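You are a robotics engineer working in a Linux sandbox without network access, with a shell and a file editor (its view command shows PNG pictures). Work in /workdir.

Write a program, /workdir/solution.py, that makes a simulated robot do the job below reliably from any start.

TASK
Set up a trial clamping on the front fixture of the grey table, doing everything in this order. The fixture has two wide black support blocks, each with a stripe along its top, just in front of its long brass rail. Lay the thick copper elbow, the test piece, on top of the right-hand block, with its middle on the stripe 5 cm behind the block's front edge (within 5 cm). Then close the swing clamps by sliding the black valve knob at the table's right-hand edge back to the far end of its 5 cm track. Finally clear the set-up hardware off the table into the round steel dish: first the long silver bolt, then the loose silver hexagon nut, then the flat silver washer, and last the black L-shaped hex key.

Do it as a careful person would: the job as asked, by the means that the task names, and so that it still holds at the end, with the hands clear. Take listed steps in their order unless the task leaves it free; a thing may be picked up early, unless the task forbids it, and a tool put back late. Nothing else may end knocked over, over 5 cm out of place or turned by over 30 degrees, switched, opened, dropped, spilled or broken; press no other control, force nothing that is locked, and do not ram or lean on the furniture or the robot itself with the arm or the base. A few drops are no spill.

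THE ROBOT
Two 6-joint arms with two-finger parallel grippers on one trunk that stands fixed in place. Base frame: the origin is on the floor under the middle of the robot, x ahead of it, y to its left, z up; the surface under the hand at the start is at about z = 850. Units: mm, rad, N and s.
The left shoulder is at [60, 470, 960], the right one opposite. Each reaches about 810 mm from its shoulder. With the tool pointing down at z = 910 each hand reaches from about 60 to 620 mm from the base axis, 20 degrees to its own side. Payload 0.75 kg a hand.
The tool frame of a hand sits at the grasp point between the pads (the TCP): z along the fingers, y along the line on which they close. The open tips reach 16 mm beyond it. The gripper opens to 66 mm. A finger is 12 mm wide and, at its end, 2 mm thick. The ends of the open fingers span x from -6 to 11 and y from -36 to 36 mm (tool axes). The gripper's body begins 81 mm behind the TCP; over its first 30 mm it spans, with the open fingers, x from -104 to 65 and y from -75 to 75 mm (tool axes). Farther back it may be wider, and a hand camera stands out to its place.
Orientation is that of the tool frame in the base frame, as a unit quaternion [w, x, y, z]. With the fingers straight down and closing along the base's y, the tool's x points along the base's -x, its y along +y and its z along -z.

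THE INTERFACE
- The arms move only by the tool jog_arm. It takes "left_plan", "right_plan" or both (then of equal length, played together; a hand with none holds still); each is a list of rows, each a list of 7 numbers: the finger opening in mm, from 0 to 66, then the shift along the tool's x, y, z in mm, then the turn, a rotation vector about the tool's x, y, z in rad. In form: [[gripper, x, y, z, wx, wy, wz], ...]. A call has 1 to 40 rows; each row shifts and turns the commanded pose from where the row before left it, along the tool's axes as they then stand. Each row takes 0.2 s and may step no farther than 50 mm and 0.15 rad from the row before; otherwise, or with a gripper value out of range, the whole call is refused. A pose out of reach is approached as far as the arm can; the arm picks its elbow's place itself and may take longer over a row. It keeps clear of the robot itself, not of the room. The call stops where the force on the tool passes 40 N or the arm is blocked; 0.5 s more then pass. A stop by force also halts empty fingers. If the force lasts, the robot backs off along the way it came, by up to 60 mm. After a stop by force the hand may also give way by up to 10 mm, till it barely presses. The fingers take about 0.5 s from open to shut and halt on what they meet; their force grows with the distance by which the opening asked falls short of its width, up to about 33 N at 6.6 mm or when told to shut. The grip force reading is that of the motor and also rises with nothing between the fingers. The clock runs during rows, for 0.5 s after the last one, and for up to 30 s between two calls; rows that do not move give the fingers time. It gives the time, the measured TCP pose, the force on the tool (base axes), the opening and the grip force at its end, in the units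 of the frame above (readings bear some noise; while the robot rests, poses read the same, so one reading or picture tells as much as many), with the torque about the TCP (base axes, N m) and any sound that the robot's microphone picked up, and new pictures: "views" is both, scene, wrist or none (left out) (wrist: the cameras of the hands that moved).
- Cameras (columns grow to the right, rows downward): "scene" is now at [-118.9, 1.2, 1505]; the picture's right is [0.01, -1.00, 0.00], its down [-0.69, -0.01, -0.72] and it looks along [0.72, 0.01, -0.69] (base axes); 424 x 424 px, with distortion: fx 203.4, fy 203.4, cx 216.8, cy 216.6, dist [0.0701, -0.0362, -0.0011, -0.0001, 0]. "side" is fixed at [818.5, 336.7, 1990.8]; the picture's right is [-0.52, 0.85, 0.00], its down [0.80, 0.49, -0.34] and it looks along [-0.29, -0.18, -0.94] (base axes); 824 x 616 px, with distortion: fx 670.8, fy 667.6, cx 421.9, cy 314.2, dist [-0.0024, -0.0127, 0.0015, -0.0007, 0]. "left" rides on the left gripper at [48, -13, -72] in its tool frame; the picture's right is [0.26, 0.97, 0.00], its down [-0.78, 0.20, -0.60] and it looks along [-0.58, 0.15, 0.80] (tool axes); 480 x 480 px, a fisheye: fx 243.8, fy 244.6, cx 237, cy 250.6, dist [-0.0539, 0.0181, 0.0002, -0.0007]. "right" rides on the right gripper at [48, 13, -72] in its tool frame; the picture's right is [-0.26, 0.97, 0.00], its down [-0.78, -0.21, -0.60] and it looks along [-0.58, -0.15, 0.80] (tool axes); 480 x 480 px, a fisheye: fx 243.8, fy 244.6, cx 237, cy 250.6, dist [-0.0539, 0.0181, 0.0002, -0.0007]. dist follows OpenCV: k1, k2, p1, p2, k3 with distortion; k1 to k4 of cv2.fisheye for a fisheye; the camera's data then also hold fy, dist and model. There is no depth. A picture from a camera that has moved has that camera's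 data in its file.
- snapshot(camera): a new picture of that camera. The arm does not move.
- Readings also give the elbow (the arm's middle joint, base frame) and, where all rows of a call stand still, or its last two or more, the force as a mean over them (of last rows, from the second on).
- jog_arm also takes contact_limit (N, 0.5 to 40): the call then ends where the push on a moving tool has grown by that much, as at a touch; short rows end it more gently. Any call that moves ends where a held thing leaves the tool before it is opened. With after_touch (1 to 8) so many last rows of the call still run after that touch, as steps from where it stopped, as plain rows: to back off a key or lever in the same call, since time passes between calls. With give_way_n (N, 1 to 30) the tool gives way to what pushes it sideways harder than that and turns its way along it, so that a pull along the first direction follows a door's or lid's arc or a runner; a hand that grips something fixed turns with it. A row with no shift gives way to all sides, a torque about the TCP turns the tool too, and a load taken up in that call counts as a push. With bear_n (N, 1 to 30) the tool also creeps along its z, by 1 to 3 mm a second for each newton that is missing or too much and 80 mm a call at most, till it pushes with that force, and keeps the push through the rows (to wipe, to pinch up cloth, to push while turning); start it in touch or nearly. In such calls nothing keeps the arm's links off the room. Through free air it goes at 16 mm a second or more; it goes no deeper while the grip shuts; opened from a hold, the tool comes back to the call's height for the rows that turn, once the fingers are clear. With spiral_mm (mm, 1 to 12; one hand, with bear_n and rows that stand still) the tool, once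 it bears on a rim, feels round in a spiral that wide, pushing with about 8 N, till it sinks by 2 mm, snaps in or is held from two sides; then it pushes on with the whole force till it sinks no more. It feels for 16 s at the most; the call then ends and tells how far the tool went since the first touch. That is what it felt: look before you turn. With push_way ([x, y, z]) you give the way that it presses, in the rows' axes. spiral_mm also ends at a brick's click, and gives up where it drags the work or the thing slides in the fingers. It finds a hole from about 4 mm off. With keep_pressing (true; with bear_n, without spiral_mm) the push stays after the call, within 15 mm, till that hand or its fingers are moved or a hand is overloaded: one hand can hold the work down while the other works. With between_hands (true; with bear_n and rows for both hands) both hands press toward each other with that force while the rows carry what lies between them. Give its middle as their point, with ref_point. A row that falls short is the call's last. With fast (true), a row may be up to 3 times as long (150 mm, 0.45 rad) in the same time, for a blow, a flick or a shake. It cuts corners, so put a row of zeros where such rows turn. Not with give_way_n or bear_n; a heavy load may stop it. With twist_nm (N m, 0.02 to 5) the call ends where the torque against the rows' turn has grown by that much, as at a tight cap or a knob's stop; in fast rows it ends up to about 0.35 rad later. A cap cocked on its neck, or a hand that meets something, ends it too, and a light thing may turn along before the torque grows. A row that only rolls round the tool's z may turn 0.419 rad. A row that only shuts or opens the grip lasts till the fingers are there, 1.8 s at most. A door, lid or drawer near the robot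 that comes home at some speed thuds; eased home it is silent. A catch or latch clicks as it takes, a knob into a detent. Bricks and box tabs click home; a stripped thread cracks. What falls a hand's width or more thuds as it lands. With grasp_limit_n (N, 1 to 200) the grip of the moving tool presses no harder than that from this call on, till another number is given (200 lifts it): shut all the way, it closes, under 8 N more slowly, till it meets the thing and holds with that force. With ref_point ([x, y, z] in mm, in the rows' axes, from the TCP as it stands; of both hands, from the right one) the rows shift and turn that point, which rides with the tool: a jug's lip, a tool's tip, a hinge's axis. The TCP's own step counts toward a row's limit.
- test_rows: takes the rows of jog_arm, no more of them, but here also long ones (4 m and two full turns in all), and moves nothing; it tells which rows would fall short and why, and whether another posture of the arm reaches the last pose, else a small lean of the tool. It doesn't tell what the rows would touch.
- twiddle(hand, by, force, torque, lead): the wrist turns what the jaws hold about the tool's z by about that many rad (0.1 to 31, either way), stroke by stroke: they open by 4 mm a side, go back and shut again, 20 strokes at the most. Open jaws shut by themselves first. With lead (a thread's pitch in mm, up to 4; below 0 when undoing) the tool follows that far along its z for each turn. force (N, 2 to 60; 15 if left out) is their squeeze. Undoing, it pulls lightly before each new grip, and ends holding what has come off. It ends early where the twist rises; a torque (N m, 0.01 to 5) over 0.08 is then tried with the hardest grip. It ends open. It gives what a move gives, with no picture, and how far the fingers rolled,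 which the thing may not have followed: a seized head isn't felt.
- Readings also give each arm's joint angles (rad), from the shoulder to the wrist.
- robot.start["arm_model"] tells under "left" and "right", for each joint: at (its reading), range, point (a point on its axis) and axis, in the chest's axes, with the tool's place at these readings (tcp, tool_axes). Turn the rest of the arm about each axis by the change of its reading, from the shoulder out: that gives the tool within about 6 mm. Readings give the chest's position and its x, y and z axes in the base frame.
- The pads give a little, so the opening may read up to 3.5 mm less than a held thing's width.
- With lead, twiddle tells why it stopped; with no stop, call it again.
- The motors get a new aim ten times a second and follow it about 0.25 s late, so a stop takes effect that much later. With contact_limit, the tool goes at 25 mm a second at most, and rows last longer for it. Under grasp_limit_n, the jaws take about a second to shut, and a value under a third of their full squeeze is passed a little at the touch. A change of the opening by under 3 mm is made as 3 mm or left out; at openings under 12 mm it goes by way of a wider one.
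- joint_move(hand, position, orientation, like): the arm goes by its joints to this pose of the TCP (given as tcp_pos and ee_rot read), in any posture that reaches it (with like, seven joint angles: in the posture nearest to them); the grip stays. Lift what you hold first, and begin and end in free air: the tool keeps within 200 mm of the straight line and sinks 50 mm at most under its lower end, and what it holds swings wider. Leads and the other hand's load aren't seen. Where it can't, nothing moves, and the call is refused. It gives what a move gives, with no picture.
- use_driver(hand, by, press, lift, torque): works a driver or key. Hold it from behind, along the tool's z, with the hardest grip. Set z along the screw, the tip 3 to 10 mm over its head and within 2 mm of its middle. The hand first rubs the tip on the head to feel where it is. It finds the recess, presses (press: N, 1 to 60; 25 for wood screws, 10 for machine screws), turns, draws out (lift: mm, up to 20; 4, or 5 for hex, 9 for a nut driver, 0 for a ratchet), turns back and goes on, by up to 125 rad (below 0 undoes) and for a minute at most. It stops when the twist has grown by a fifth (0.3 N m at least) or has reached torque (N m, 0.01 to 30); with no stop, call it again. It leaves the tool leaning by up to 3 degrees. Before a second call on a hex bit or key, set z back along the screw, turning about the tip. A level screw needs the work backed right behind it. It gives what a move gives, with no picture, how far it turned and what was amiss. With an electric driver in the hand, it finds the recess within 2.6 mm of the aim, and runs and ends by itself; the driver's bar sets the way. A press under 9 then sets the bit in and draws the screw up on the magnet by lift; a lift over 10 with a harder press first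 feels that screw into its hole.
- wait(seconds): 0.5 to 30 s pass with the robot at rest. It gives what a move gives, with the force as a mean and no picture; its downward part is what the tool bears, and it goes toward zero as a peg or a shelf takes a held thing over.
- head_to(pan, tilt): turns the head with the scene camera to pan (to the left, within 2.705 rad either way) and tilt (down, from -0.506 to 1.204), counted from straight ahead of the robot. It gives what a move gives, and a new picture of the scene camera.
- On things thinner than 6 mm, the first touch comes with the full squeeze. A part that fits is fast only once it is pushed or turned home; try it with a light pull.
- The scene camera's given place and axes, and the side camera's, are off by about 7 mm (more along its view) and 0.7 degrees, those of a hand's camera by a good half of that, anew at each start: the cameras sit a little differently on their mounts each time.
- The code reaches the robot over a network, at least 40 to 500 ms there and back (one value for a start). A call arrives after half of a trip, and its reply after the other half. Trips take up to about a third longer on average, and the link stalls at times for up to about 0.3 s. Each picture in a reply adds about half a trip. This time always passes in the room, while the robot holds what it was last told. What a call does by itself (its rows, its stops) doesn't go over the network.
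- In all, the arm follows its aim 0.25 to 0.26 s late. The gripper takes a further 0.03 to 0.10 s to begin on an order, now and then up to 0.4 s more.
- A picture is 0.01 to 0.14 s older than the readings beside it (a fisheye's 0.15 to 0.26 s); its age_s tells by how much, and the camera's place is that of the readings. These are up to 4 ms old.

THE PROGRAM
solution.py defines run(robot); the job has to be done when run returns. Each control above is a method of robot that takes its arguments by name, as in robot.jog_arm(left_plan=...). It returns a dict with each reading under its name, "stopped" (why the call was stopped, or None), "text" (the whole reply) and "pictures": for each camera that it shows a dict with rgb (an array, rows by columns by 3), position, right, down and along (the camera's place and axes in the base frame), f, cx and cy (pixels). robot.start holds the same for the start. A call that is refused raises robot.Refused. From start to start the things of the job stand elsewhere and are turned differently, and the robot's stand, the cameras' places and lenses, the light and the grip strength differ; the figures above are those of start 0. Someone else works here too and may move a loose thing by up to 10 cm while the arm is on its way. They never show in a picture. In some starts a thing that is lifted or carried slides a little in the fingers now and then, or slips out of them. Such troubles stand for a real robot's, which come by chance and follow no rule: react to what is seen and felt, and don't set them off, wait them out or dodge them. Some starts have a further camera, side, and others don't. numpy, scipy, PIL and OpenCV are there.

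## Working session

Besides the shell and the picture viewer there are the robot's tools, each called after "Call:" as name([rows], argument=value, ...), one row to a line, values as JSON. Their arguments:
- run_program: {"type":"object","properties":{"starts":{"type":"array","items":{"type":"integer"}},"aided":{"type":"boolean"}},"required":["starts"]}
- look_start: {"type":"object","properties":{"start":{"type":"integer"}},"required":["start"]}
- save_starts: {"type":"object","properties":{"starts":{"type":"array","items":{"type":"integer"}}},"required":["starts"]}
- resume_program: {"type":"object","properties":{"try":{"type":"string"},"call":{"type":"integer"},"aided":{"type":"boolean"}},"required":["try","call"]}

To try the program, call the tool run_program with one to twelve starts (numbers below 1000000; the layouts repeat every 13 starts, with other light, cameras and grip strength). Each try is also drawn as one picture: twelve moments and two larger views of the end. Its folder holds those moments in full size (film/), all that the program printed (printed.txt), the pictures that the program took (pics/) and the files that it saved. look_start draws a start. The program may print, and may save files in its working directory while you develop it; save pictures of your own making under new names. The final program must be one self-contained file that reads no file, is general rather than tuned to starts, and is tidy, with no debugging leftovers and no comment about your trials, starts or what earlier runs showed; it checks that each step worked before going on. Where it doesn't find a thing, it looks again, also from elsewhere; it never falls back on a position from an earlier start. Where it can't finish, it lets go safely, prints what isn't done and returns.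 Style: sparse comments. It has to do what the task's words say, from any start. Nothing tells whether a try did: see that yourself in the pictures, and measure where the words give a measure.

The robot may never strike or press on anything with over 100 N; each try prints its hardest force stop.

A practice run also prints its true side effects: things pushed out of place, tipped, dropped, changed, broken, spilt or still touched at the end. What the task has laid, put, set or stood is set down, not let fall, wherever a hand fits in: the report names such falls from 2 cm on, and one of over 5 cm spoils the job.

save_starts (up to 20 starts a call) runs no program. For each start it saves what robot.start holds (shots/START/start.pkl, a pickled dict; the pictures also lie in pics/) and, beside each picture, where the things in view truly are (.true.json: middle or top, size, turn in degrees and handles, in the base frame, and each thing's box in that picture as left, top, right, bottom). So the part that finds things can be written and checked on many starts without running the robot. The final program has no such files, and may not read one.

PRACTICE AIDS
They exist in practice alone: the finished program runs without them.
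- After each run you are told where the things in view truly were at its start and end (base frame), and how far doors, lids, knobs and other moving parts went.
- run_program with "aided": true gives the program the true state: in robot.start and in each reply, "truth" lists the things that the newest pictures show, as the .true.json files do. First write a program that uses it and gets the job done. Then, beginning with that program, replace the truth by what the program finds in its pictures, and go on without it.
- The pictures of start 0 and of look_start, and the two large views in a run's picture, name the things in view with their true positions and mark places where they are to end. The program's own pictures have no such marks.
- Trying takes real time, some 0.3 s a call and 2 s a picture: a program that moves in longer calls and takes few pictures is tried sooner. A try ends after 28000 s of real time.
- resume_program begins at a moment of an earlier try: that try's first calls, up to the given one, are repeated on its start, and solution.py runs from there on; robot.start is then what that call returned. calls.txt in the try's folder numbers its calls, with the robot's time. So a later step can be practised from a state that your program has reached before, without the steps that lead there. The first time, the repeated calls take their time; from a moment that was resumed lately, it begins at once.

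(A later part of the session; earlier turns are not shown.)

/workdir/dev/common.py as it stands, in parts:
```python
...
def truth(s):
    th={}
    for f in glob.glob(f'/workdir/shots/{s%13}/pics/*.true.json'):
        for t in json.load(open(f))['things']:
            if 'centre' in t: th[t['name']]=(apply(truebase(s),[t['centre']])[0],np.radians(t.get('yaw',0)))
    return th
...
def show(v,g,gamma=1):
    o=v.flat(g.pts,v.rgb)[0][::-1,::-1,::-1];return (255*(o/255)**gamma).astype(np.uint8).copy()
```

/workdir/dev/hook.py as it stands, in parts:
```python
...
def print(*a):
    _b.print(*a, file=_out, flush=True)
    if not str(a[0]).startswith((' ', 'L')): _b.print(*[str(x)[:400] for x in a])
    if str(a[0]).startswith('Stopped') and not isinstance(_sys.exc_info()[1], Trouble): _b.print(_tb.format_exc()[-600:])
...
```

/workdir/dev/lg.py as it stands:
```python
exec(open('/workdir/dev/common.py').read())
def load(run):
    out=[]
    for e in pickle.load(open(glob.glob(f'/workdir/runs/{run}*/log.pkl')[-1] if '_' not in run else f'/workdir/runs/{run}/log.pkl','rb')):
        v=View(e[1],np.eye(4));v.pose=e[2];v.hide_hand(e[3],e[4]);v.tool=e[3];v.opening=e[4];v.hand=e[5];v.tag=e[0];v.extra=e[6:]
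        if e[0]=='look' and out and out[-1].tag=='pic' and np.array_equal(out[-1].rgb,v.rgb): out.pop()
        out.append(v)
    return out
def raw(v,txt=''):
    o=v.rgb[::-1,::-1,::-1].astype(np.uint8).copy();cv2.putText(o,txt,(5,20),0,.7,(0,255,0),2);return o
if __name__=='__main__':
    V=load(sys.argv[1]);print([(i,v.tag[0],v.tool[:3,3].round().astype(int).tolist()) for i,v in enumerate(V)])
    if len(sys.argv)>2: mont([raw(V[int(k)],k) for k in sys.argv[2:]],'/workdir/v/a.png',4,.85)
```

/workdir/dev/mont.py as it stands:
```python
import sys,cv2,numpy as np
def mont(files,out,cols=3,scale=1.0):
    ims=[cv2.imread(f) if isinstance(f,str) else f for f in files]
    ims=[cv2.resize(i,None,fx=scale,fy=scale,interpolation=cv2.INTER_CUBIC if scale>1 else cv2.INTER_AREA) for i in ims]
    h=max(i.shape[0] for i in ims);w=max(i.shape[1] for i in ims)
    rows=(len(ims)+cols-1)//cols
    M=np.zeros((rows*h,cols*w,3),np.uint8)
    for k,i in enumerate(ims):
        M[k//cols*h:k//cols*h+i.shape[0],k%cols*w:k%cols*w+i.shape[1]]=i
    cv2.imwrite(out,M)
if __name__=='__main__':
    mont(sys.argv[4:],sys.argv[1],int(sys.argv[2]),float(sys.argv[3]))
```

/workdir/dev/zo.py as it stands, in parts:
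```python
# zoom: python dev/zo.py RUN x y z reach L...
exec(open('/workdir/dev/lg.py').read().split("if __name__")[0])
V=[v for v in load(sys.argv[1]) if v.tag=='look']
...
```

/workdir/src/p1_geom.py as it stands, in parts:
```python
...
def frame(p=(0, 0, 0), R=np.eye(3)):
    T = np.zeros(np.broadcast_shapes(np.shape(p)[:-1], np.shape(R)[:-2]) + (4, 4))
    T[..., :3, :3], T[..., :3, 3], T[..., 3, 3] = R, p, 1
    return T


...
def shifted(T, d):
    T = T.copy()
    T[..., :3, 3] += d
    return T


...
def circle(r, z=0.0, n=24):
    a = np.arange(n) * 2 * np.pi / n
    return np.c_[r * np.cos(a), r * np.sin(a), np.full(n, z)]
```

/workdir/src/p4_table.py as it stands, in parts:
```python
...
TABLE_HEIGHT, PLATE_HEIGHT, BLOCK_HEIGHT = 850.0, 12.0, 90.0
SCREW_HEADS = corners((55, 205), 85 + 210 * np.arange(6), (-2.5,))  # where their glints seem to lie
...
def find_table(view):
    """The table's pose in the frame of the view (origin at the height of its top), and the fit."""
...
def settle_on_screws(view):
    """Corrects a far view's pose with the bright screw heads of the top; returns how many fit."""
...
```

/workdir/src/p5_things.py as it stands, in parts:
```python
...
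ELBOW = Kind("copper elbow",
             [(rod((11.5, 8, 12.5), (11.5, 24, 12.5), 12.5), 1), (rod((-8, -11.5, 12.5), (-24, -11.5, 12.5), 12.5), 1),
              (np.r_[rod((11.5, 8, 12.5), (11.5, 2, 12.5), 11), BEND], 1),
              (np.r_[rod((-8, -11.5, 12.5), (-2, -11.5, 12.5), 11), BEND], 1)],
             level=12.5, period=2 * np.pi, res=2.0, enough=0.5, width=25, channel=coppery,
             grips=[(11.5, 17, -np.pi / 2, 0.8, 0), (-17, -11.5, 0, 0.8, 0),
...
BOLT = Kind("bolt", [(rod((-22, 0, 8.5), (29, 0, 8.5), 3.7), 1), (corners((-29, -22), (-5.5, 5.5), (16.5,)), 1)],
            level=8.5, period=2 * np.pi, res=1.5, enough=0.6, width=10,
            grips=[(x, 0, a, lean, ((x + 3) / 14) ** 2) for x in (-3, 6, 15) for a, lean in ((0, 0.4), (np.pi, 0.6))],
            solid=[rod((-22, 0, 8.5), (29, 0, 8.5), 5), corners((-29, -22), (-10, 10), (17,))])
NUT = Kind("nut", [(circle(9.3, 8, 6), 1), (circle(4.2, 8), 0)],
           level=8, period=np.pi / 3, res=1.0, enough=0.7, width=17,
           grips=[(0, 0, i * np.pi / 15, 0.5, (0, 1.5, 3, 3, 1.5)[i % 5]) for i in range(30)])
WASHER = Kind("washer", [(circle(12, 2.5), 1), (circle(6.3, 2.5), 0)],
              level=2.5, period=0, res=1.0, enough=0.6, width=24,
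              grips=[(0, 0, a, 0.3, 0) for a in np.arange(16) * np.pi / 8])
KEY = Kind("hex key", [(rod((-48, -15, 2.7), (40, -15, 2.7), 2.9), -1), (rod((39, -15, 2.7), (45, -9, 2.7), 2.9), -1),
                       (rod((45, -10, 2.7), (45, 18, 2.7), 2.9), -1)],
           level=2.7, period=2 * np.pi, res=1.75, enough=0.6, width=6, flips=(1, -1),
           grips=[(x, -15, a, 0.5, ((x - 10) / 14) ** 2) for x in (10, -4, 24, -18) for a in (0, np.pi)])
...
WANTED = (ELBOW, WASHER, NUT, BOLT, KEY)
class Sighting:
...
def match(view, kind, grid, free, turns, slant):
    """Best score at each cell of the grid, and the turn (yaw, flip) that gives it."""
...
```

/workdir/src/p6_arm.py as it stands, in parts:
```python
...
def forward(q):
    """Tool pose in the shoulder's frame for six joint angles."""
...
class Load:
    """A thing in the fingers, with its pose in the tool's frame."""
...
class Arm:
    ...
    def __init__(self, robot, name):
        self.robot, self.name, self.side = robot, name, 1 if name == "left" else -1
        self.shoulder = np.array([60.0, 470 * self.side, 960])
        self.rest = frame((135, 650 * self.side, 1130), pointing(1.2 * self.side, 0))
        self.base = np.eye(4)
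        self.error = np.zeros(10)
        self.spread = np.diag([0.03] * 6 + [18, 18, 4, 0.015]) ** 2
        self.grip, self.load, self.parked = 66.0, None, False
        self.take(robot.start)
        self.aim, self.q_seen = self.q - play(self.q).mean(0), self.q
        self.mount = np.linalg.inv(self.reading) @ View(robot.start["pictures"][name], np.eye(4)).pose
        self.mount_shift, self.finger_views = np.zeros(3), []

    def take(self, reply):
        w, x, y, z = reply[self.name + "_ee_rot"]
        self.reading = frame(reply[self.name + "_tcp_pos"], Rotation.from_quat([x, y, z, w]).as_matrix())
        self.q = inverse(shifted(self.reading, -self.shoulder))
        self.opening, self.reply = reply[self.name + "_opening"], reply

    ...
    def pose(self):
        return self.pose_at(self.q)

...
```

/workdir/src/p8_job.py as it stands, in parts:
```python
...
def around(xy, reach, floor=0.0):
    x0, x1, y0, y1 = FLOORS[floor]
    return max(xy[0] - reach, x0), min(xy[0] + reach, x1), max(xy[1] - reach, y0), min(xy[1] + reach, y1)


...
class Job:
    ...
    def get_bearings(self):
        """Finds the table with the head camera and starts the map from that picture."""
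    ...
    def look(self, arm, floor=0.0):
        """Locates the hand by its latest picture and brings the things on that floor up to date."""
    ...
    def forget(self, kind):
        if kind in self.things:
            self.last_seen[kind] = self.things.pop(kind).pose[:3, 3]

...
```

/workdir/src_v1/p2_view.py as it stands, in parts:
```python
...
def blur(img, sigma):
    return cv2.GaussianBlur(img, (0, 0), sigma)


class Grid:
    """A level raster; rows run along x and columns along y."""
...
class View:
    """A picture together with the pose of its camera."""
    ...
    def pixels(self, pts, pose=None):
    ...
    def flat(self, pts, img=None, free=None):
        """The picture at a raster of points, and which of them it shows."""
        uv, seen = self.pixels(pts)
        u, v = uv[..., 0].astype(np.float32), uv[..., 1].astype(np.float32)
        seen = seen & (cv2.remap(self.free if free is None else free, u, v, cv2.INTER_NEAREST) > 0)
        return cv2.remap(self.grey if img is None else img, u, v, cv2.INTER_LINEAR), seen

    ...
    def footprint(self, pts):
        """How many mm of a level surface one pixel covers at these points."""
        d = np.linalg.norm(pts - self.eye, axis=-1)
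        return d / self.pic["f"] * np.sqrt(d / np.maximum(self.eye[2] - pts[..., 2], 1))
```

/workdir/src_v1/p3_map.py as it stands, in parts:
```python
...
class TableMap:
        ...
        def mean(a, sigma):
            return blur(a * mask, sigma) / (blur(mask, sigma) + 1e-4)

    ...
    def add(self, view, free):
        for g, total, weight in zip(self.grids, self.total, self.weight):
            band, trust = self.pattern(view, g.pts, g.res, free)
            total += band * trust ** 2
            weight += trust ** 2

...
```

```bash
cd /workdir && for s in 20 21 24 29 30; do echo == $s; grep -B6 -A2 -E 'missed|met something|was stopped' runs/013_start$s/dev.txt | cut -c1-215 | sed 's/ dp \[[^]]*\] da [0-9.]*//'; done
```

```text
== 20
L7 t122 r at [189.  66. 113.] f0 m0.93/1  {'n': ([185.6, 18.1], 14, 94), 'b': ([177.0, 111.0], 182, 89)}  ('dish', array([138., 238.]))
  knob 48.2 1.00
 plan hex key 2.3 ('left', 22.0, [-0.58, 0.36, 1.75, -0.04, 1.02, 0.36])
 plan bolt 2.1 ('right', 26.0, [0.81, 0.66, 1.25, -0.23, 1.01, 0.8])
L8 t127 r at [179. 111.  74.] f0 m0.86/1  {'n': ([185.3, 18.3], 14, 94), 'b': ([178.0, 111.3], 181, 91)}  
  feel -7.3 [3.1 1.5 7.3] at [180.9 111.4  17.5] lean 17 | -22.9 -24.4 -14.4 -7.2 -6.5 -7.3 | F 1 5 5 -4 -5
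The bolt: the fingers met something on their way down. Trying again.
L9 t145 r at [147. 110. 137.] f0 m0.90/1  {'n': ([185.5, 18.5], 14, 93), 'b': ([177.8, 111.1], 181, 83)}  ('dish', array([139., 237.]))
 plan bolt 2.2 ('right', 26.0, [0.81, 0.67, 1.23, -0.24, 1.02, 0.83])
== 21
  shut 15.4 at [177.  120.1  17.6]
 placing [ 56. 428.  12.] yaw 150
L14 t177 r at [ 55. 419.  76.] f0 m0.85/1    ('dish', array([ 97., 441.]))
 placing [ 58. 426.  12.] yaw 150
  stop right [ 59.3 422.5  55.9] stopped in row 3 (right hand): the force on the tool passed its limit at 40 [0.5, -0.1, -0.2]
  stop right [ 56.1 423.5  68.2] stopped in row 1 (right hand): the force on the tool passed its limit at 40 [-6.1, -11.5, -2.6]
The nut: the right arm was stopped. Trying again.
 placing [ 58. 426.  12.] yaw 150
L15 t185 r at [ 58. 423.  88.] f0 m0.87/1    ('dish', array([ 98., 440.]))
--
  feel -2.1 [1.2 2.9 2.1] at [ 55.3 423.5  32.2] lean 23 | -19.7 -15.6 -8.3 -10.1 -6.9 -4.2 -2.0 -1.9 -2.1 | F 6 6 -0 0 2 6 15 2
L16 t205 r at [ 56. 423.  83.] f0 m0.87/1    ('dish', array([ 98., 441.]))
 plan washer 4.1 ('left', 40.0, [-0.55, 0.41, 1.67, -0.09, 1.05, 1.5])
L17 t221 l at [132. 534.  74.] f0 m0.81/1  {'w': ([127.5, 532.0], 0, 96)}  
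  feel -0.3 [ 1.3 -0.5  0.3] at [127.1 531.1  16.7] lean 6 | -10.4 -7.1 -2.5 -0.3 -0.3 -0.3 | F 2 7 10 15 7
  shut 0.0 at [128.5 530.6  17.3]
The washer: the fingers missed it. Trying again.
L18 t242 l at [ 82. 531. 128.] f0 m0.85/1  {'h': ([101.9, 602.8], 120, 74), 'w': ([48.5, 594.4], 0, 96)}  ('dish', array([ 98., 440.]))
 plan washer 2.9 ('left', 40.0, [-0.56, 0.14, 2.09, 0.02, 0.92, -2.11])
== 24
  feel -1.2 [ 1.2 -1.   1.2] at [187.4 353.9  30.7] lean 11 | -23.4 -17.0 -12.4 -6.7 -2.9 -1.8 -1.1 -1.2 | F 5 6 6 5 6 15 11
L18 t253 l at [186. 354.  78.] f0 m0.85/1    ('dish', array([196., 309.]))
 plan hex key 3.6 ('left', 22.0, [-0.69, 0.3, 1.87, 0.33, 1.1, -2.02])
L19 t267 l at [ 88. 580.  74.] f0 m0.86/1  {'h': ([68.5, 579.2], 71, 88)}  
  feel 0.6 [-0.  -0.2 -0.6] at [ 85.3 582.   17.5] lean 17 | -15.3 -11.6 -5.5 -2.7 -0.1 0.6 0.6 | F 4 6 6 6 9 7
  shut 0.0 at [ 84.8 581.8  16.9]
The hex key: the fingers missed it. Trying again.
L20 t283 l at [ 23. 582. 124.] f0 m0.78/1  {'h': ([148.3, 646.7], 258, 65)}  
 plan hex key 3.6 ('left', 22.0, [-0.21, 0.29, 1.89, -0.34, 1.0, 1.85])
== 29
L2 t21 l at [ 89. 464. 161.] f0 m0.79/1  {'h': ([104.8, 511.0], 103, 79), 'w': ([177.5, 540.6], 0, 92)}  ('dish', array([ 60., 359.]))
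L3 t24 l at [ 70. 654. 155.] f0 m0.79/1  {'h': ([103.2, 511.7], 106, 68), 'c': ([190.3, 626.9], 72, 76)}  
 plan copper elbow 0.2 ('left', 41.0, [1.1, 0.48, 1.57, -0.61, 1.02, 1.76])
L4 t30 l at [173. 638.  82.] f0 m0.81/1  {'w': ([177.5, 541.6], 0, 93), 'c': ([190.5, 627.9], 72, 65)}  
  feel None [ 1.1  1.7 -0.1] at [176.6 644.5  20.1] lean 29 | -36.0 -33.8 -23.5 -16.8 -10.1 -3.3 0.1 | F -1 4 6 6 5 2
  shut 0.0 at [177.7 646.7  19.6]
The copper elbow: the fingers missed it. Trying again.
L5 t49 l at [146. 631. 124.] f0 m0.87/1  {'h': ([105.5, 511.7], 103, 85), 'c': ([210.3, 618.3], 6, 75)}  
 plan copper elbow 0.1 ('left', 41.0, [0.98, 0.33, 1.83, -0.64, 0.67, 1.35])
--
  feel 2.1 [ 1.8  1.7 -2.1] at [108.5 353.7  30.2] lean 11 | -22.8 -18.7 -12.2 -6.7 -3.4 0.1 2.0 2.1 2.1 | F 8 8 8 9 8 16 23 16
L23 t247 l at [109. 357.  77.] f0 m0.88/1  {'h': ([104.7, 510.1], 103, 85)}  ('dish', array([ 63., 352.]))
 plan washer 3.6 ('left', 40.0, [0.74, 0.33, 1.79, -0.03, 1.0, -0.79])
L24 t257 l at [172. 541.  69.] f0 m0.85/1  {'w': ([177.5, 542.6], 0, 93)}  
  feel -2.2 [2.5 1.7 2.2] at [177.5 545.1  16. ] lean 0 | -10.7 -4.4 -2.2 -2.2 | F 6 2 -0
  shut 0.0 at [180.1 546.9  18.3]
The washer: the fingers missed it. Trying again.
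L25 t274 l at [137. 544. 125.] f0 m0.91/1  {'h': ([105.4, 511.6], 104, 84), 'w': ([177.0, 541.7], 0, 89)}  
 plan washer 3.7 ('left', 40.0, [0.74, 0.32, 1.77, -0.03, 1.01, -0.78])
--
  feel -5.8 [ 0.8 -1.2  5.8] at [104.4 357.6  29.5] lean 6 | -24.5 -18.4 -12.1 -6.3 -5.9 -5.8 | F 7 8 9 14 4
L28 t321 l at [106. 356.  78.] f0 m0.86/1    ('dish', array([ 64., 348.]))
 plan hex key 4.9 ('left', 22.0, [0.72, 0.14, 2.09, 0.08, 0.86, 2.01])
L29 t341 l at [119. 502.  68.] f0 m0.83/1  {'h': ([105.4, 511.6], 104, 84)}  
  feel 1.2 [ 2.3  1.8 -1.2] at [121.9 507.7  16.2] lean 6 | -16.8 -12.3 -7.0 -5.4 -1.2 0.1 1.1 1.2 | F 6 6 2 7 3 5 -1
  shut 0.0 at [124.3 509.6  15.1]
The hex key: the fingers missed it. Trying again.
L30 t362 l at [ 61. 515. 124.] f0 m0.86/1  {'h': ([104.5, 510.8], 103, 79)}  
 plan hex key 4.6 ('left', 22.0, [0.72, 0.12, 2.09, 0.08, 0.86, 2.02])
== 30
  feel -1.1 [ 0.6 -0.8  1.1] at [205.1 309.2  32.5] lean 17 | -24.8 -18.5 -11.7 -5.7 -3.8 -0.6 -0.8 -1.1 | F 6 5 6 -2 -2 13 2
L17 t228 l at [205. 310.  81.] f0 m0.85/1    ('dish', array([171., 274.]))
 plan hex key 4.1 ('left', 22.0, [-0.76, 0.42, 1.67, 0.05, 1.32, 0.23])
L18 t238 l at [ 45. 458.  74.] f0 m0.84/1  {'h': ([37.1, 443.8], 124, 90)}  
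  feel 0.3 [-0.6 -0.8 -0.3] at [ 46.9 456.1  16.2] lean 11 | -16.1 -11.0 -5.8 -3.7 -0.7 0.5 0.3 0.3 | F 6 5 5 5 14 18 6
  shut 0.0 at [ 44.9 454.1  15.8]
The hex key: the fingers missed it. Trying again.
L19 t257 l at [ -9. 447. 124.] f0 m0.84/1    
L20 t264 l at [ 27. 397. 129.] f0 m0.86/1  {'h': ([46.8, 386.4], 105, 89)}  
```

```bash
cd /workdir && grep -E 'feel|shut|block|plan' runs/013_start29/dev.txt | cut -c1-190; python - <<'E'
exec(open('/workdir/dev/common.py').read())
for d in sorted(glob.glob('/workdir/runs/013_*')):
    L=[e for e in pickle.load(open(d+'/log.pkl','rb')) if e[0]=='look']
    print(d[-7:],{e[5]:e[7] for e in L})
E
```

```text
 plan copper elbow 0.2 ('left', 41.0, [1.1, 0.48, 1.57, -0.61, 1.02, 1.76])
  feel None [ 1.1  1.7 -0.1] at [176.6 644.5  20.1] lean 29 | -36.0 -33.8 -23.5 -16.8 -10.1 -3.3 0.1 | F -1 4 6 6 5 2
  shut 0.0 at [177.7 646.7  19.6]
 plan copper elbow 0.1 ('left', 41.0, [0.98, 0.33, 1.83, -0.64, 0.67, 1.35])
  feel None [-0.4 -0.2 -0.7] at [195.1 605.1  20.1] lean 29 | -34.9 -25.1 -18.5 -11.8 -5.9 -2.2 0.7 | F 5 6 6 7 6 5
  shut 23.5 at [195.  604.9  19.3]
  block [ 4.  -6.5 -7. ] 0.66
  feel -6.6 [0.5 0.2 6.6] at [431.7 537.  110.1] lean 29 | -21.9 -15.2 -7.4 -7.6 -7.7 -5.4 -6.1 -6.6 | F 4 8 -2 1 5 -1 4
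  block [ 2.  1. -3.] 0.74
 plan copper elbow 0.1 ('left', 41.0, [0.52, 0.67, 1.03, -0.36, 0.9, 0.66])
  block [1.  1.5 0.5] 0.71
  feel None [-0.9 -0.9  0.8] at [443.7 537.6 109.9] lean 34 | -39.8 -31.5 -18.9 -7.8 -6.2 -0.8 | F 0 7 7 2 12
  shut 23.2 at [444.  532.4 110.9]
  block [0. 0. 1.] 0.65
  feel -1.5 [3.  2.5 1.5] at [430.9 537.  109.9] lean 34 | -23.7 -19.0 -10.6 -10.4 -7.9 -0.3 -0.6 -1.5 | F 6 6 2 3 5 4 -8
  block [-1.  -1.5 -0.5] 0.75
  feel -0.6 [-0.6 -0.8 -0. ] at [329.5  56.5  50.3] lean 32 | -22.7 -16.8 -7.9 -2.7 -1.0 -0.8 -0.7 -0.6 | F 16 16 16 24 7 33 23
 plan hex key 1.3 ('left', 22.0, [0.75, 0.16, 2.06, 0.08, 0.86, 2.06])
 plan bolt 1.4 ('left', 26.0, [-0.6, -0.0, 2.28, 0.08, 0.9, 1.11])
  feel -1.0 [ 0.1 -0.3  1. ] at [102.6 135.4  16.2] lean 6 | -25.1 -19.6 -13.0 -7.4 -4.4 -1.8 -0.9 -0.7 -1.0 | F 7 8 8 7 8 18 27 7
  shut 8.4 at [102.8 135.2  17.3]
  feel 4.4 [ 0.8  0.5 -4.4] at [ 68.7 315.7  31.6] lean 1 | -23.3 -17.7 -12.4 -6.1 -2.5 0.0 2.8 4.2 4.6 4.4 | F 8 8 7 6 8 10 16 29 12
 plan nut 0.9 ('left', 33.0, [-0.29, 0.15, 2.06, -0.04, 0.92, 0.78])
 plan nut 0.8 ('left', 33.0, [-0.29, 0.16, 2.06, -0.03, 0.91, 1.31])
 plan nut 0.8 ('left', 33.0, [-0.29, 0.16, 2.06, -0.03, 0.91, 0.8])
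 plan nut 0.8 ('left', 33.0, [-0.29, 0.16, 2.06, -0.03, 0.91, 1.31])
 plan nut 0.8 ('left', 33.0, [-0.29, 0.16, 2.06, -0.03, 0.91, 0.8])
  feel -0.5 [ 1.8 -0.7  0.5] at [195.6 175.1  16. ] lean 0 | -17.9 -12.2 -6.0 -3.6 -1.2 -0.5 -0.5 | F 7 6 8 6 18 12
  shut 15.4 at [195.2 172.1  16.6]
  feel 2.1 [ 1.8  1.7 -2.1] at [108.5 353.7  30.2] lean 11 | -22.8 -18.7 -12.2 -6.7 -3.4 0.1 2.0 2.1 2.1 | F 8 8 8 9 8 16 23 16
 plan washer 3.6 ('left', 40.0, [0.74, 0.33, 1.79, -0.03, 1.0, -0.79])
  feel -2.2 [2.5 1.7 2.2] at [177.5 545.1  16. ] lean 0 | -10.7 -4.4 -2.2 -2.2 | F 6 2 -0
  shut 0.0 at [180.1 546.9  18.3]
 plan washer 3.7 ('left', 40.0, [0.74, 0.32, 1.77, -0.03, 1.01, -0.78])
  feel 7.0 [ 0.   0.1 -7. ] at [177.5 545.2  16. ] lean 0 | -12.6 -6.2 -2.6 -0.2 3.5 6.0 7.1 7.2 7.0 | F 6 6 7 6 6 14 13 5
  shut 22.6 at [176.9 545.6   9.2]
  feel -5.8 [ 0.8 -1.2  5.8] at [104.4 357.6  29.5] lean 6 | -24.5 -18.4 -12.1 -6.3 -5.9 -5.8 | F 7 8 9 14 4
 plan hex key 4.9 ('left', 22.0, [0.72, 0.14, 2.09, 0.08, 0.86, 2.01])
  feel 1.2 [ 2.3  1.8 -1.2] at [121.9 507.7  16.2] lean 6 | -16.8 -12.3 -7.0 -5.4 -1.2 0.1 1.1 1.2 | F 6 6 2 7 3 5 -1
  shut 0.0 at [124.3 509.6  15.1]
 plan hex key 4.6 ('left', 22.0, [0.72, 0.12, 2.09, 0.08, 0.86, 2.02])
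  feel 7.0 [-1.4  0.8 -7. ] at [122.6 507.7  16.2] lean 6 | -15.8 -13.6 -6.3 -3.0 -0.5 0.9 5.3 7.0 7.2 7.0 | F -0 7 5 6 1 7 10 20 10
  shut 4.6 at [119.9 508.2   9.3]
  feel 8.8 [-0.2  1.1 -8.8] at [ 68.3 385.3  34.5] lean 3 | -23.6 -18.8 -13.0 -6.7 -4.3 -1.0 2.3 6.1 8.4 9.0 8.8 | F 8 7 7 8 8 9 8 12 25 15
start20 {'right': array([-2.3,  1.3,  2.7]), 'left': array([-2. ,  1.3, -1.8])}
start21 {'right': array([-2.6,  1. , -3.6]), 'left': array([ 0. ,  3.2, -2.6])}
start22 {'left': array([-0.3,  0.3,  1.6])}
start23 {'right': array([-6.5, -1. ,  1.3]), 'left': array([-0.6, -2.3,  3.8])}
start24 {'right': array([ 3.6, -0.6, -1.3]), 'left': array([-3.2,  4.2, -0.3])}
start25 {'right': array([-8.1, -3.3, 10.1]), 'left': array([0.6, 0.6, 2. ])}
start26 {'right': array([-7.1,  1.9,  0.6]), 'left': array([-3.6, -0.7,  0.7])}
start27 {'right': array([ 1.3,  1.3, -3.9]), 'left': array([ 2. , -3.9,  2.2])}
start28 {'right': array([ 2.6,  1.9, -0.3]), 'left': array([1.6, 0.3, 1.3])}
start29 {'left': array([ 1.6,  3.2, -0.6])}
start30 {'right': array([ 5.2,  2.3, -5.2]), 'left': array([ 1.6, -0.7,  1.7])}
start31 {'right': array([ 0.3, -1. , -1.6]), 'left': array([ 2.3,  0.3, -6.3])}
```

```bash
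cd /workdir && ls runs/013_start29/pics | head -8; cat > dev/sc.py <<'E'
exec(open('/workdir/dev/common.py').read())
def scene(d):
    fs=sorted(glob.glob(d+'/pics/*scene.png')); out=[]
    for f in fs:
        j=json.load(open(f[:-4]+'.json')); j['rgb']=cv2.imread(f)[...,::-1]; out.append(j)
    return out
if __name__=='__main__':
    for p in scene('/workdir/runs/013_start29'): print({k:v for k,v in p.items() if k!='rgb'})
E
python dev/sc.py
```

```text
000_left.json
000_left.png
000_right.json
000_right.png
000_scene.json
000_scene.png
000_side.json
000_side.png
{'position': [-145.4, 60.5, 1502.1], 'right': [0.7, -0.7141, 0.0], 'down': [-0.5119, -0.5018, -0.6973], 'along': [0.4979, 0.4881, -0.7168], 'f': 200.5, 'cx': 216.8, 'cy': 216.6, 'fy': 200.5, 'dist': [0.0701, -0.0362, -0.0011, -0.0001, 0], 'model': 'radial', 'age_s': 0.093}
{'position': [-149.1, 64.1, 1502.1], 'right': [0.742, -0.6704, 0.0], 'down': [-0.4805, -0.5319, -0.6973], 'along': [0.4674, 0.5174, -0.7168], 'f': 200.5, 'cx': 216.8, 'cy': 216.6, 'fy': 200.5, 'dist': [0.0701, -0.0362, -0.0011, -0.0001, 0], 'model': 'radial', 'age_s': 0.073}
```

```bash
cd /workdir && ls runs/013_start29/pics | grep -v json | head -12 | tr '\n' ' '; cat >> dev/sc.py <<'E'
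E
cat > dev/sc2.py <<'E'
exec(open('/workdir/dev/sc.py').read().split("if __name__")[0])
ims=[]
for d in sorted(glob.glob('/workdir/runs/013_*')+glob.glob('/workdir/runs/010_*')+glob.glob('/workdir/runs/008_*')):
    s=int(d.split('start')[-1]); pic=scene(d)[-1]; level=frame(-TABLE_HEIGHT*Z)
    table,fit=find_table(View(pic,level)); v=View(pic,np.linalg.inv(table)@level); p0=v.pose.copy(); n=settle_on_screws(v)
    spots=blur(v.grey,.6)-blur(v.grey,2.0)
    uv,seen=v.pixels(SCREW_HEADS)
    print(d[-11:],'%.2f'%fit,n,v.eye,(v.eye-p0[:3,3]), 'px/mm@y700 %.2f'%v.footprint(np.array([150,700,0.])))
    if s in(29,3,22):
        o=cv2.resize(v.rgb[...,::-1].astype(np.uint8),None,fx=3,fy=3,interpolation=cv2.INTER_CUBIC)
        for p in uv: cv2.circle(o,tuple(((p+.5)*3).astype(int).tolist()),9,(0,0,255),1)
        ims.append(o[400:1000])
mont(ims[-2:],'/workdir/v/a.png',1,1)
E
python dev/sc2.py
```

```text
000_left.png 000_right.png 000_scene.png 000_side.png 003_scene.png 004_left.png 006_left.png 007_left.png 009_left.png 010_left.png 026_left.png 028_left.png /008_start1 0.88 10 [-407.6  279.3  647.3] [ 7.7  8.3 -4.8] px/mm@y700 5.58
008_start10 0.49 11 [-425.4  667.6  663.5] [-29.   15.2  11.5] px/mm@y700 5.05
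008_start11 0.93 11 [-422.8  323.7  654. ] [0.5 7.2 1.9] px/mm@y700 5.68
008_start12 0.86 12 [-427.9  320.8  665.5] [-17.5  11.6  13.4] px/mm@y700 5.75
/008_start2 0.93 12 [-404.8  321.9  646.5] [ 2.5  4.9 -5.6] px/mm@y700 5.06
/008_start3 0.71 6 [-338.1 -144.7  651.6] [12.2  6.4 -0.6] px/mm@y700 7.46
/008_start4 0.81 10 [-425.1  275.9  657.1] [-18.   -6.    5.1] px/mm@y700 5.91
/008_start5 0.93 11 [-425.3  322.   652.5] [ 4.2 -4.4  0.3] px/mm@y700 5.70
/008_start6 0.78 11 [-415.5  239.6  647.8] [ 5.1 38.1 -4.3] px/mm@y700 5.86
/008_start7 0.91 9 [-420.4  237.6  653.5] [-6.8 -6.4  1.4] px/mm@y700 5.97
/008_start8 0.83 11 [-414.1  322.3  650.1] [ 13.2 -14.3  -2.1] px/mm@y700 5.17
/008_start9 0.80 9 [-353.1  -18.   656.1] [-0.2  4.5  4. ] px/mm@y700 6.90
/010_start1 0.87 9 [-407.2  273.6  646.1] [ 8.1  4.4 -5.8] px/mm@y700 5.60
010_start10 0.49 11 [-425.1  667.1  663.4] [-28.8  12.8  11.4] px/mm@y700 5.05
010_start12 0.89 12 [-427.6  321.6  664.9] [-13.3   7.4  12.8] px/mm@y700 5.75
/010_start3 0.71 6 [-342.8 -147.   653.7] [7.4 4.2 1.5] px/mm@y700 7.50
/010_start4 0.81 10 [-425.1  275.9  657.1] [-18.   -6.    5.1] px/mm@y700 5.91
/010_start5 0.92 11 [-422.9  320.7  654. ] [ 4.9 -3.8  2. ] px/mm@y700 5.70
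013_start20 0.90 10 [-425.7  234.2  658.2] [-7.3 16.5  6.2] px/mm@y700 5.65
013_start21 0.93 11 [-413.1  316.7  648.8] [ 1.9  1.8 -3.2] px/mm@y700 5.66
013_start22 0.60 9 [-338.6  -46.7  642.4] [19.3 29.9 -9.7] px/mm@y700 7.21
013_start23 0.92 11 [-424.7  664.2  654.6] [1.1 8.7 2.6] px/mm@y700 4.70
013_start24 0.96 11 [-412.2  322.3  645. ] [-2.8  5.3 -7. ] px/mm@y700 5.64
013_start25 0.94 10 [-416.8  324.7  652. ] [-2.4  1.2 -0.2] px/mm@y700 5.62
013_start26 0.94 10 [-433.9  321.1  654.6] [ 2.9 -3.5  2.6] px/mm@y700 5.35
013_start27 0.93 10 [-416.6  271.3  654.1] [-3.1 13.   2.2] px/mm@y700 5.85
013_start28 0.84 10 [-416.9  317.8  640.6] [ 10.7   9.9 -11.4] px/mm@y700 5.30
013_start29 0.77 9 [-359.4 -124.1  652.1] [ 8.2 -5.4 -0. ] px/mm@y700 7.79
013_start30 0.93 10 [-423.2  280.2  658.8] [-7.8 16.5  6.9] px/mm@y700 5.64
013_start31 0.91 11 [-419.6  323.   653.2] [-9.  -5.4  1. ] px/mm@y700 5.68
```

View /workdir/v/a.png

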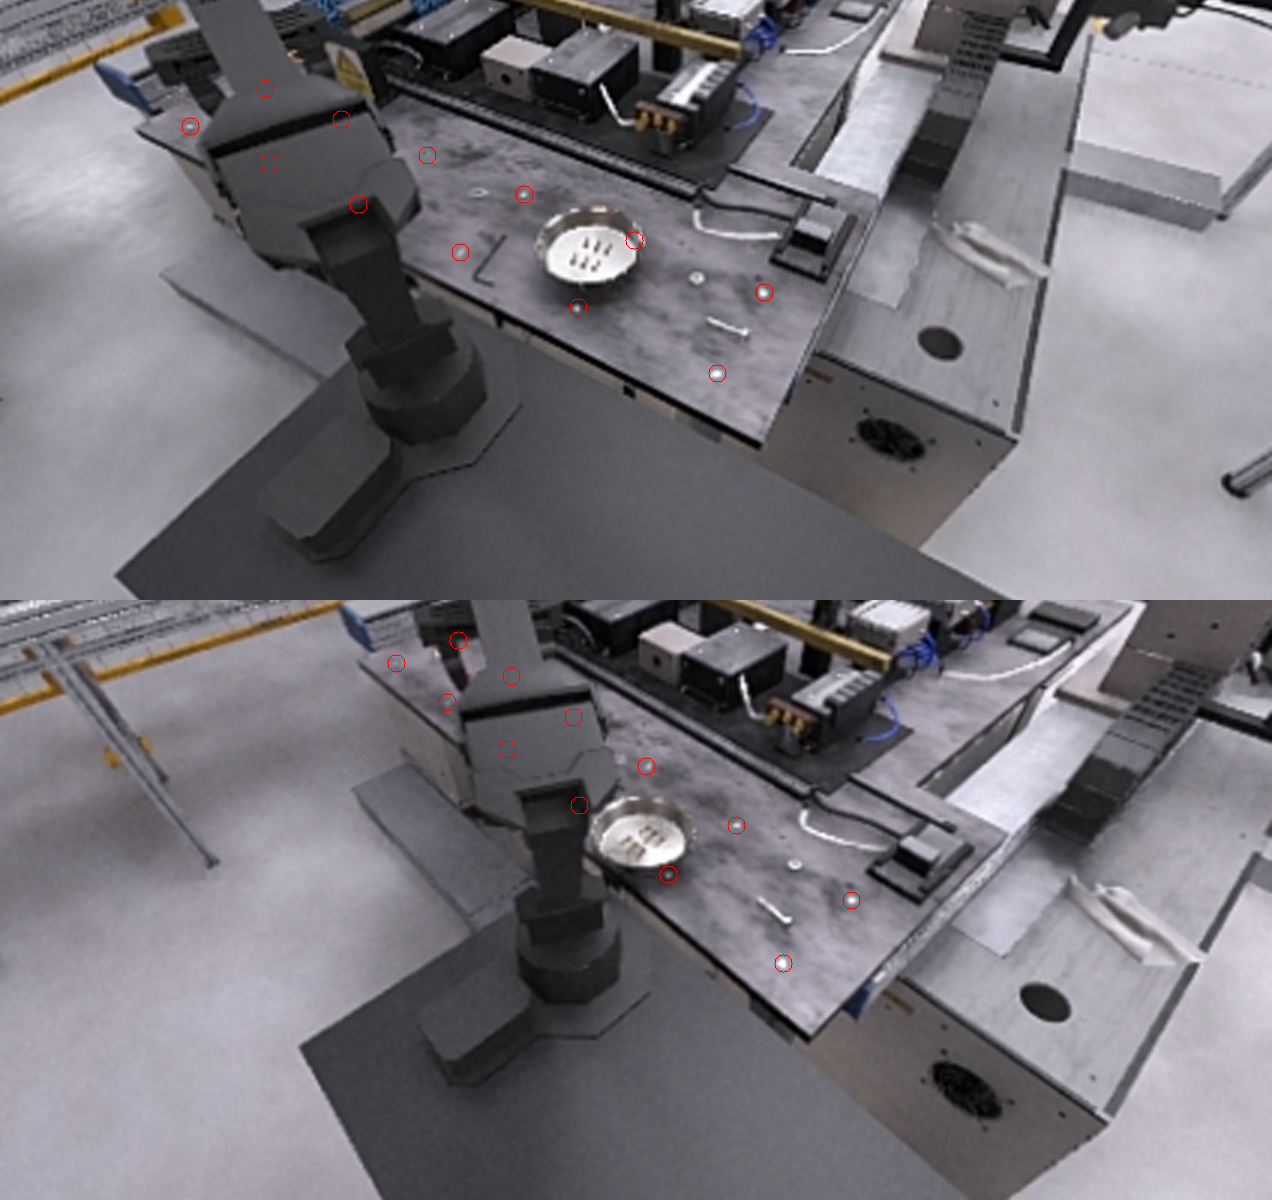

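```bash
cd /workdir && cat > dev/scr.py <<'E'
exec(open('/workdir/dev/lg.py').read().split("if __name__")[0])
rows=[]
for s in (20,21,22,23,24,25,26,28,29,30):
    V=[v for v in load('013_start%d'%s) if v.tag=='look' and v.extra[4]==0]
    row=[]
    for i,v in enumerate(V):
        if i>3 and i%4: continue
        for h in SCREW_HEADS:
            g=Grid.around(h,20,.5,1.)
            if v.flat(g.pts)[1].all() and v.footprint(h)<1.7 and (v.extra[3] is None or np.linalg.norm(h[:2]-v.extra[3])>100):
                o=show(v,g,.8); cv2.putText(o,'%d:%d'%(i,h[1]),(1,10),0,.35,(0,255,0),1); row.append(o)
    row=row[:18]; row+=[np.zeros_like(row[0])]*(18-len(row)); rows+=row
mont(rows,'/workdir/v/a.png',18,1)
E
python dev/scr.py
```

```text
(no output)
```

View /workdir/v/a.png

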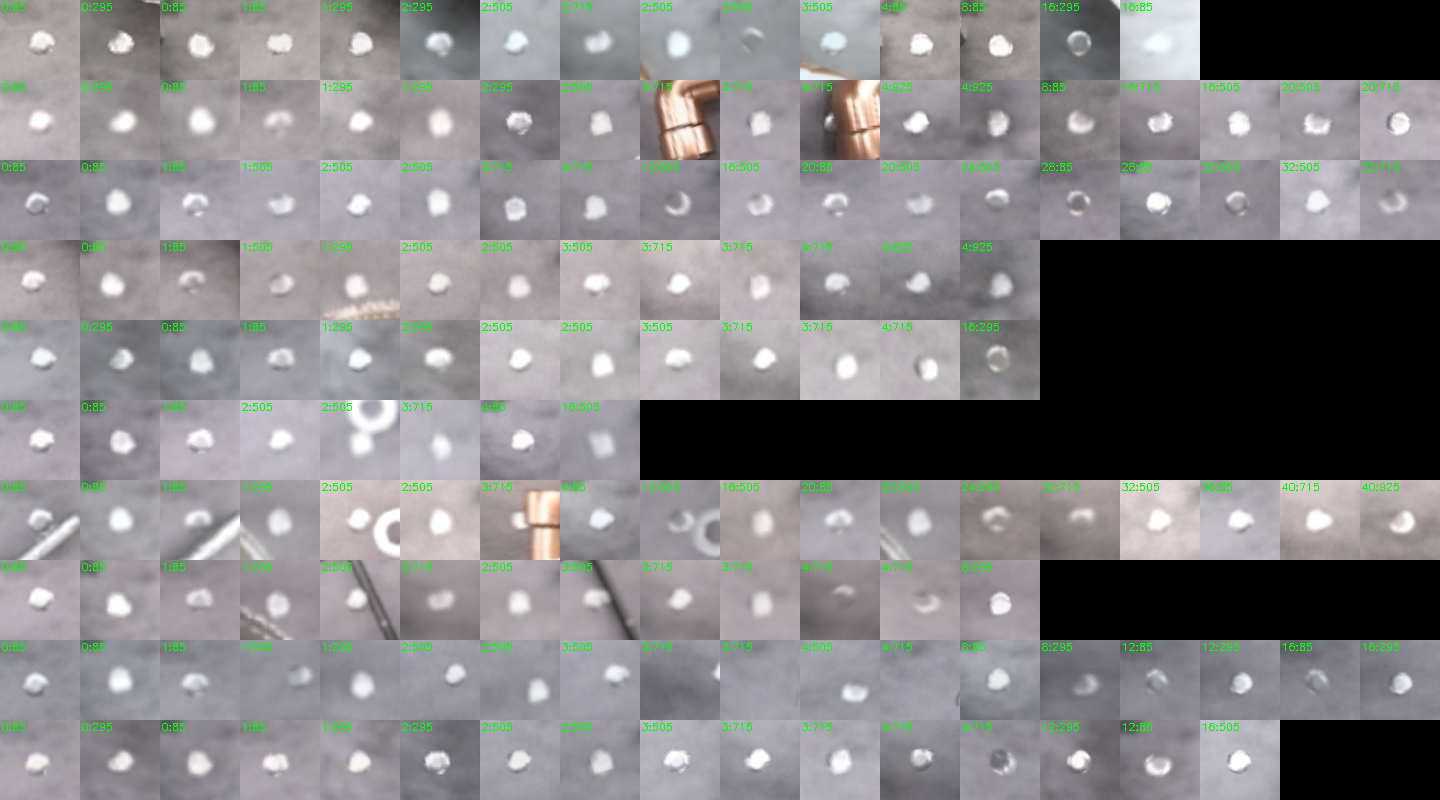

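```bash
cd /workdir && grep -A3 'slipped' runs/013_start22/dev.txt | cut -c1-150; grep -B4 'slipped' runs/013_start22/dev.txt | cut -c1-150; python - <<'E'
exec(open('/workdir/dev/lg.py').read().split("if __name__")[0])
ims=[]
V=[v for v in load('013_start26') if v.tag=='look']
for i in (18,19,20,28,40,47): ims.append(raw(V[i],str(i))[70:430,40:440])
V=[v for v in load('013_start22') if v.tag=='look']
for i in (20,21): ims.append(raw(V[i],str(i))[70:430,40:440])
mont(ims,'/workdir/v/a.png',4,1)
E
```

```text
The washer: it slipped out of the fingers. Trying again.
L18 t252 l at [ 65. 309. 137.] f0 m0.90/1 dp [0.3 0.2 0.3] da 0.1  {'h': ([66.1, 442.9], 189, 92)}  
L19 t260 l at [ 84. 263. 125.] f0 m0.91/1 dp [ 0.2 -0.3  0.2] da 0.1    
L20 t273 l at [ 82. 355. 124.] f0 m0.91/1 dp [-0.2  0.3 -0. ] da 0.2  {'h': ([66.9, 441.2], 189, 88)}  
  shut 22.2 at [173.1 576.7  18.2]
 placing [ 94. 309.  12.] yaw -60
L17 t235 l at [ 94. 309.  79.] f0 m0.88/1 dp [-0.8  0.1 -0.3] da 0.1  {'h': ([66.9, 442.9], 189, 93)}  ('dish', array([133., 324.]))
 placing [ 94. 309.  12.] yaw -60
The washer: it slipped out of the fingers. Trying again.
```

View /workdir/v/a.png

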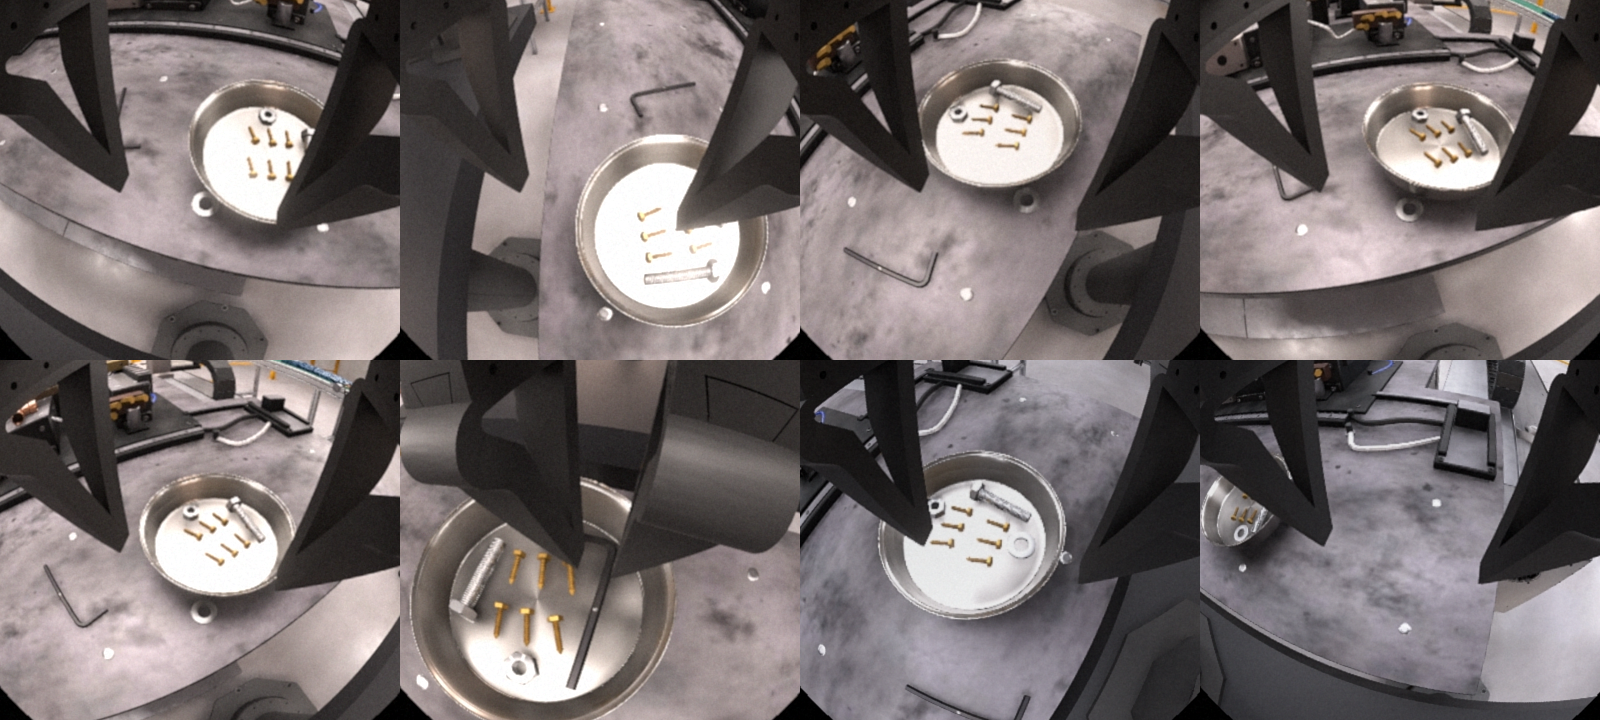

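```bash
cd /workdir
cat > dev/replay.py <<'E'
"""offline replay of a run's looks through the current sources: python dev/replay.py RUNGLOB [n]"""
exec(open('/workdir/dev/sc.py').read().split("if __name__")[0])
import re
NAMES={'copper elbow':ELBOW,'bolt':BOLT,'nut':NUT,'washer':WASHER,'hex key':KEY}
def reading(name,q):
    T=shifted(forward(q),[60,470*(1 if name=='left' else -1),960]);x,y,z,w=Rotation.from_matrix(T[:3,:3]).as_quat()
    return {name+'_tcp_pos':T[:3,3],name+'_ee_rot':[w,x,y,z]}
class Fake:
    def __init__(s,d,L):
        s.sc=scene(d);s.start={'pictures':{'scene':s.sc[0]}};s.i=0
        for n in('left','right'):
            e=next((e for e in L if e[5]==n),None)
            if e is None: e=L[0]
            s.start.update(reading(n,e[6]));s.start['pictures'][n]=e[1];s.start[n+'_opening']=66
    def joint_move(s,hand,position,orientation): return {hand+'_tcp_pos':position,hand+'_ee_rot':orientation,hand+'_opening':66}
    def head_to(s,pan,tilt): s.i=min(s.i+1,len(s.sc)-1);return {'pictures':{'scene':s.sc[s.i]}}
def replay(d,n=999):
    L=[e for e in pickle.load(open(d+'/log.pkl','rb')) if e[0]=='look'][:n]
    job=Job(Fake(d,L));job.get_bearings()
    for i,e in enumerate(L):
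        arm=job.arms[e[5]=='right'];arm.take({**reading(e[5],e[6]),e[5]+'_opening':e[4],'pictures':{e[5]:e[1]}})
        arm.load=None
        if e[8] is not None:
            kind=min(WANTED,key=lambda k:abs(len(k.foot)-len(e[8])));th=Sighting(kind,(0,0),0,1)
            best=None
            for fl in kind.flips:
                t=Sighting(kind,(0,0),0,fl);a,b=t.foot-t.foot.mean(0),e[8]-e[8].mean(0);R,rs=Rotation.align_vectors(b,a);R=R.as_matrix()
                if (R@Z)[2]>0: continue
                best=Load(t,frame(e[8].mean(0)-R@t.foot.mean(0),R))
            arm.load=best or Load(th,frame());job.forget(kind)
            if kind is not ELBOW or e[10]==0: job.done.add(kind)
        old=dict(job.things);v=job.look(arm,e[10])
        yield i,e,job,arm,v,{k:t for k,t in job.things.items() if old.get(k) is not t}
def one(d):
    s=int(d.split('start')[-1]);th=truth(s);out=[];errs=[];log=open(d+'/dev.txt').read().split('\n');zs=[]
    for i,e,job,arm,v,ch in replay(d,int(sys.argv[2]) if len(sys.argv)>2 else 999):
        for k,t in ch.items():
            if k.name in th and e[10]==0:
                off=t.xy-th[k.name][0][:2]
                if np.linalg.norm(off)<22: errs.append(off)
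        j=[n for n,l in enumerate(log) if l.startswith('L%d '%i)][0]
        m=re.match(r'  feel ([-\d.]+)',log[j+1])
        if m and e[8] is None and e[10]==0 and re.match('  shut [1-9]',log[j+2]): zs.append('%.0f>%.0f'%(float(m[1]),float(m[1])-(arm.pose[2,3]-e[3][2,3])))
        if not v.sure: out.append('UNSURE%d'%i)
    errs=np.array(errs)
    return '%s n%d mean %s sd %s max %.1f z %s %s'%(d[-11:],len(errs),errs.mean(0),errs.std(0),np.abs(errs).max(),' '.join(zs),' '.join(out))
if __name__=='__main__':
    from multiprocessing import Pool
    cv2.setNumThreads(1)
    with Pool(os.cpu_count()) as p:
        for r in p.imap(one,sorted(sum((glob.glob('/workdir/runs/'+g+'*') for g in sys.argv[1].split(',')),[]))): print(r,flush=True)
E
nproc; export OMP_NUM_THREADS=1 OPENBLAS_NUM_THREADS=1; time python dev/replay.py 013,010_start3
```

```text
2
/010_start3 n22 mean [-0.5 -6.9] sd [1.6 6.3] max 16.6 z -1>-0 0>0 6>7 6>7 
013_start20 n22 mean [-0.2 -0.1] sd [0.9 1. ] max 2.4 z -1>-1 2>2 1>1 1>1 
013_start21 n20 mean [0.8 0.5] sd [1.3 1.4] max 4.3 z -2>-2 -2>-2 -1>-1 -0>-0 multiprocessing.pool.RemoteTraceback: 
"""
Traceback (most recent call last):
  File "/workdir/dev/replay.py", line 36, in one
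    for i,e,job,arm,v,ch in replay(d,int(sys.argv[2]) if len(sys.argv)>2 else 999):
                            ~~~~~~^^^^^^^^^^^^^^^^^^^^^^^^^^^^^^^^^^^^^^^^^^^^^^^^
  File "/workdir/dev/replay.py", line 19, in replay
    job=Job(Fake(d,L));job.get_bearings()
                       ~~~~~~~~~~~~~~~~^^
  File "<string>", line 1064, in get_bearings
Trouble: the table was not found
"""

The above exception was the direct cause of the following exception:

Traceback (most recent call last):
  File "/workdir/dev/replay.py", line 51, in <module>
    for r in p.imap(one,sorted(sum((glob.glob('/workdir/runs/'+g+'*') for g in sys.argv[1].split(',')),[]))): print(r,flush=True)
             ~~~~~~^^^^^^^^^^^^^^^^^^^^^^^^^^^^^^^^^^^^^^^^^^^^^^^^^^^^^^^^^^^^^^^^^^^^^^^^^^^^^^^^^^^^^^^^^
Trouble: the table was not found

real	0m49.283s
user	1m35.851s
sys	0m1.475s
```

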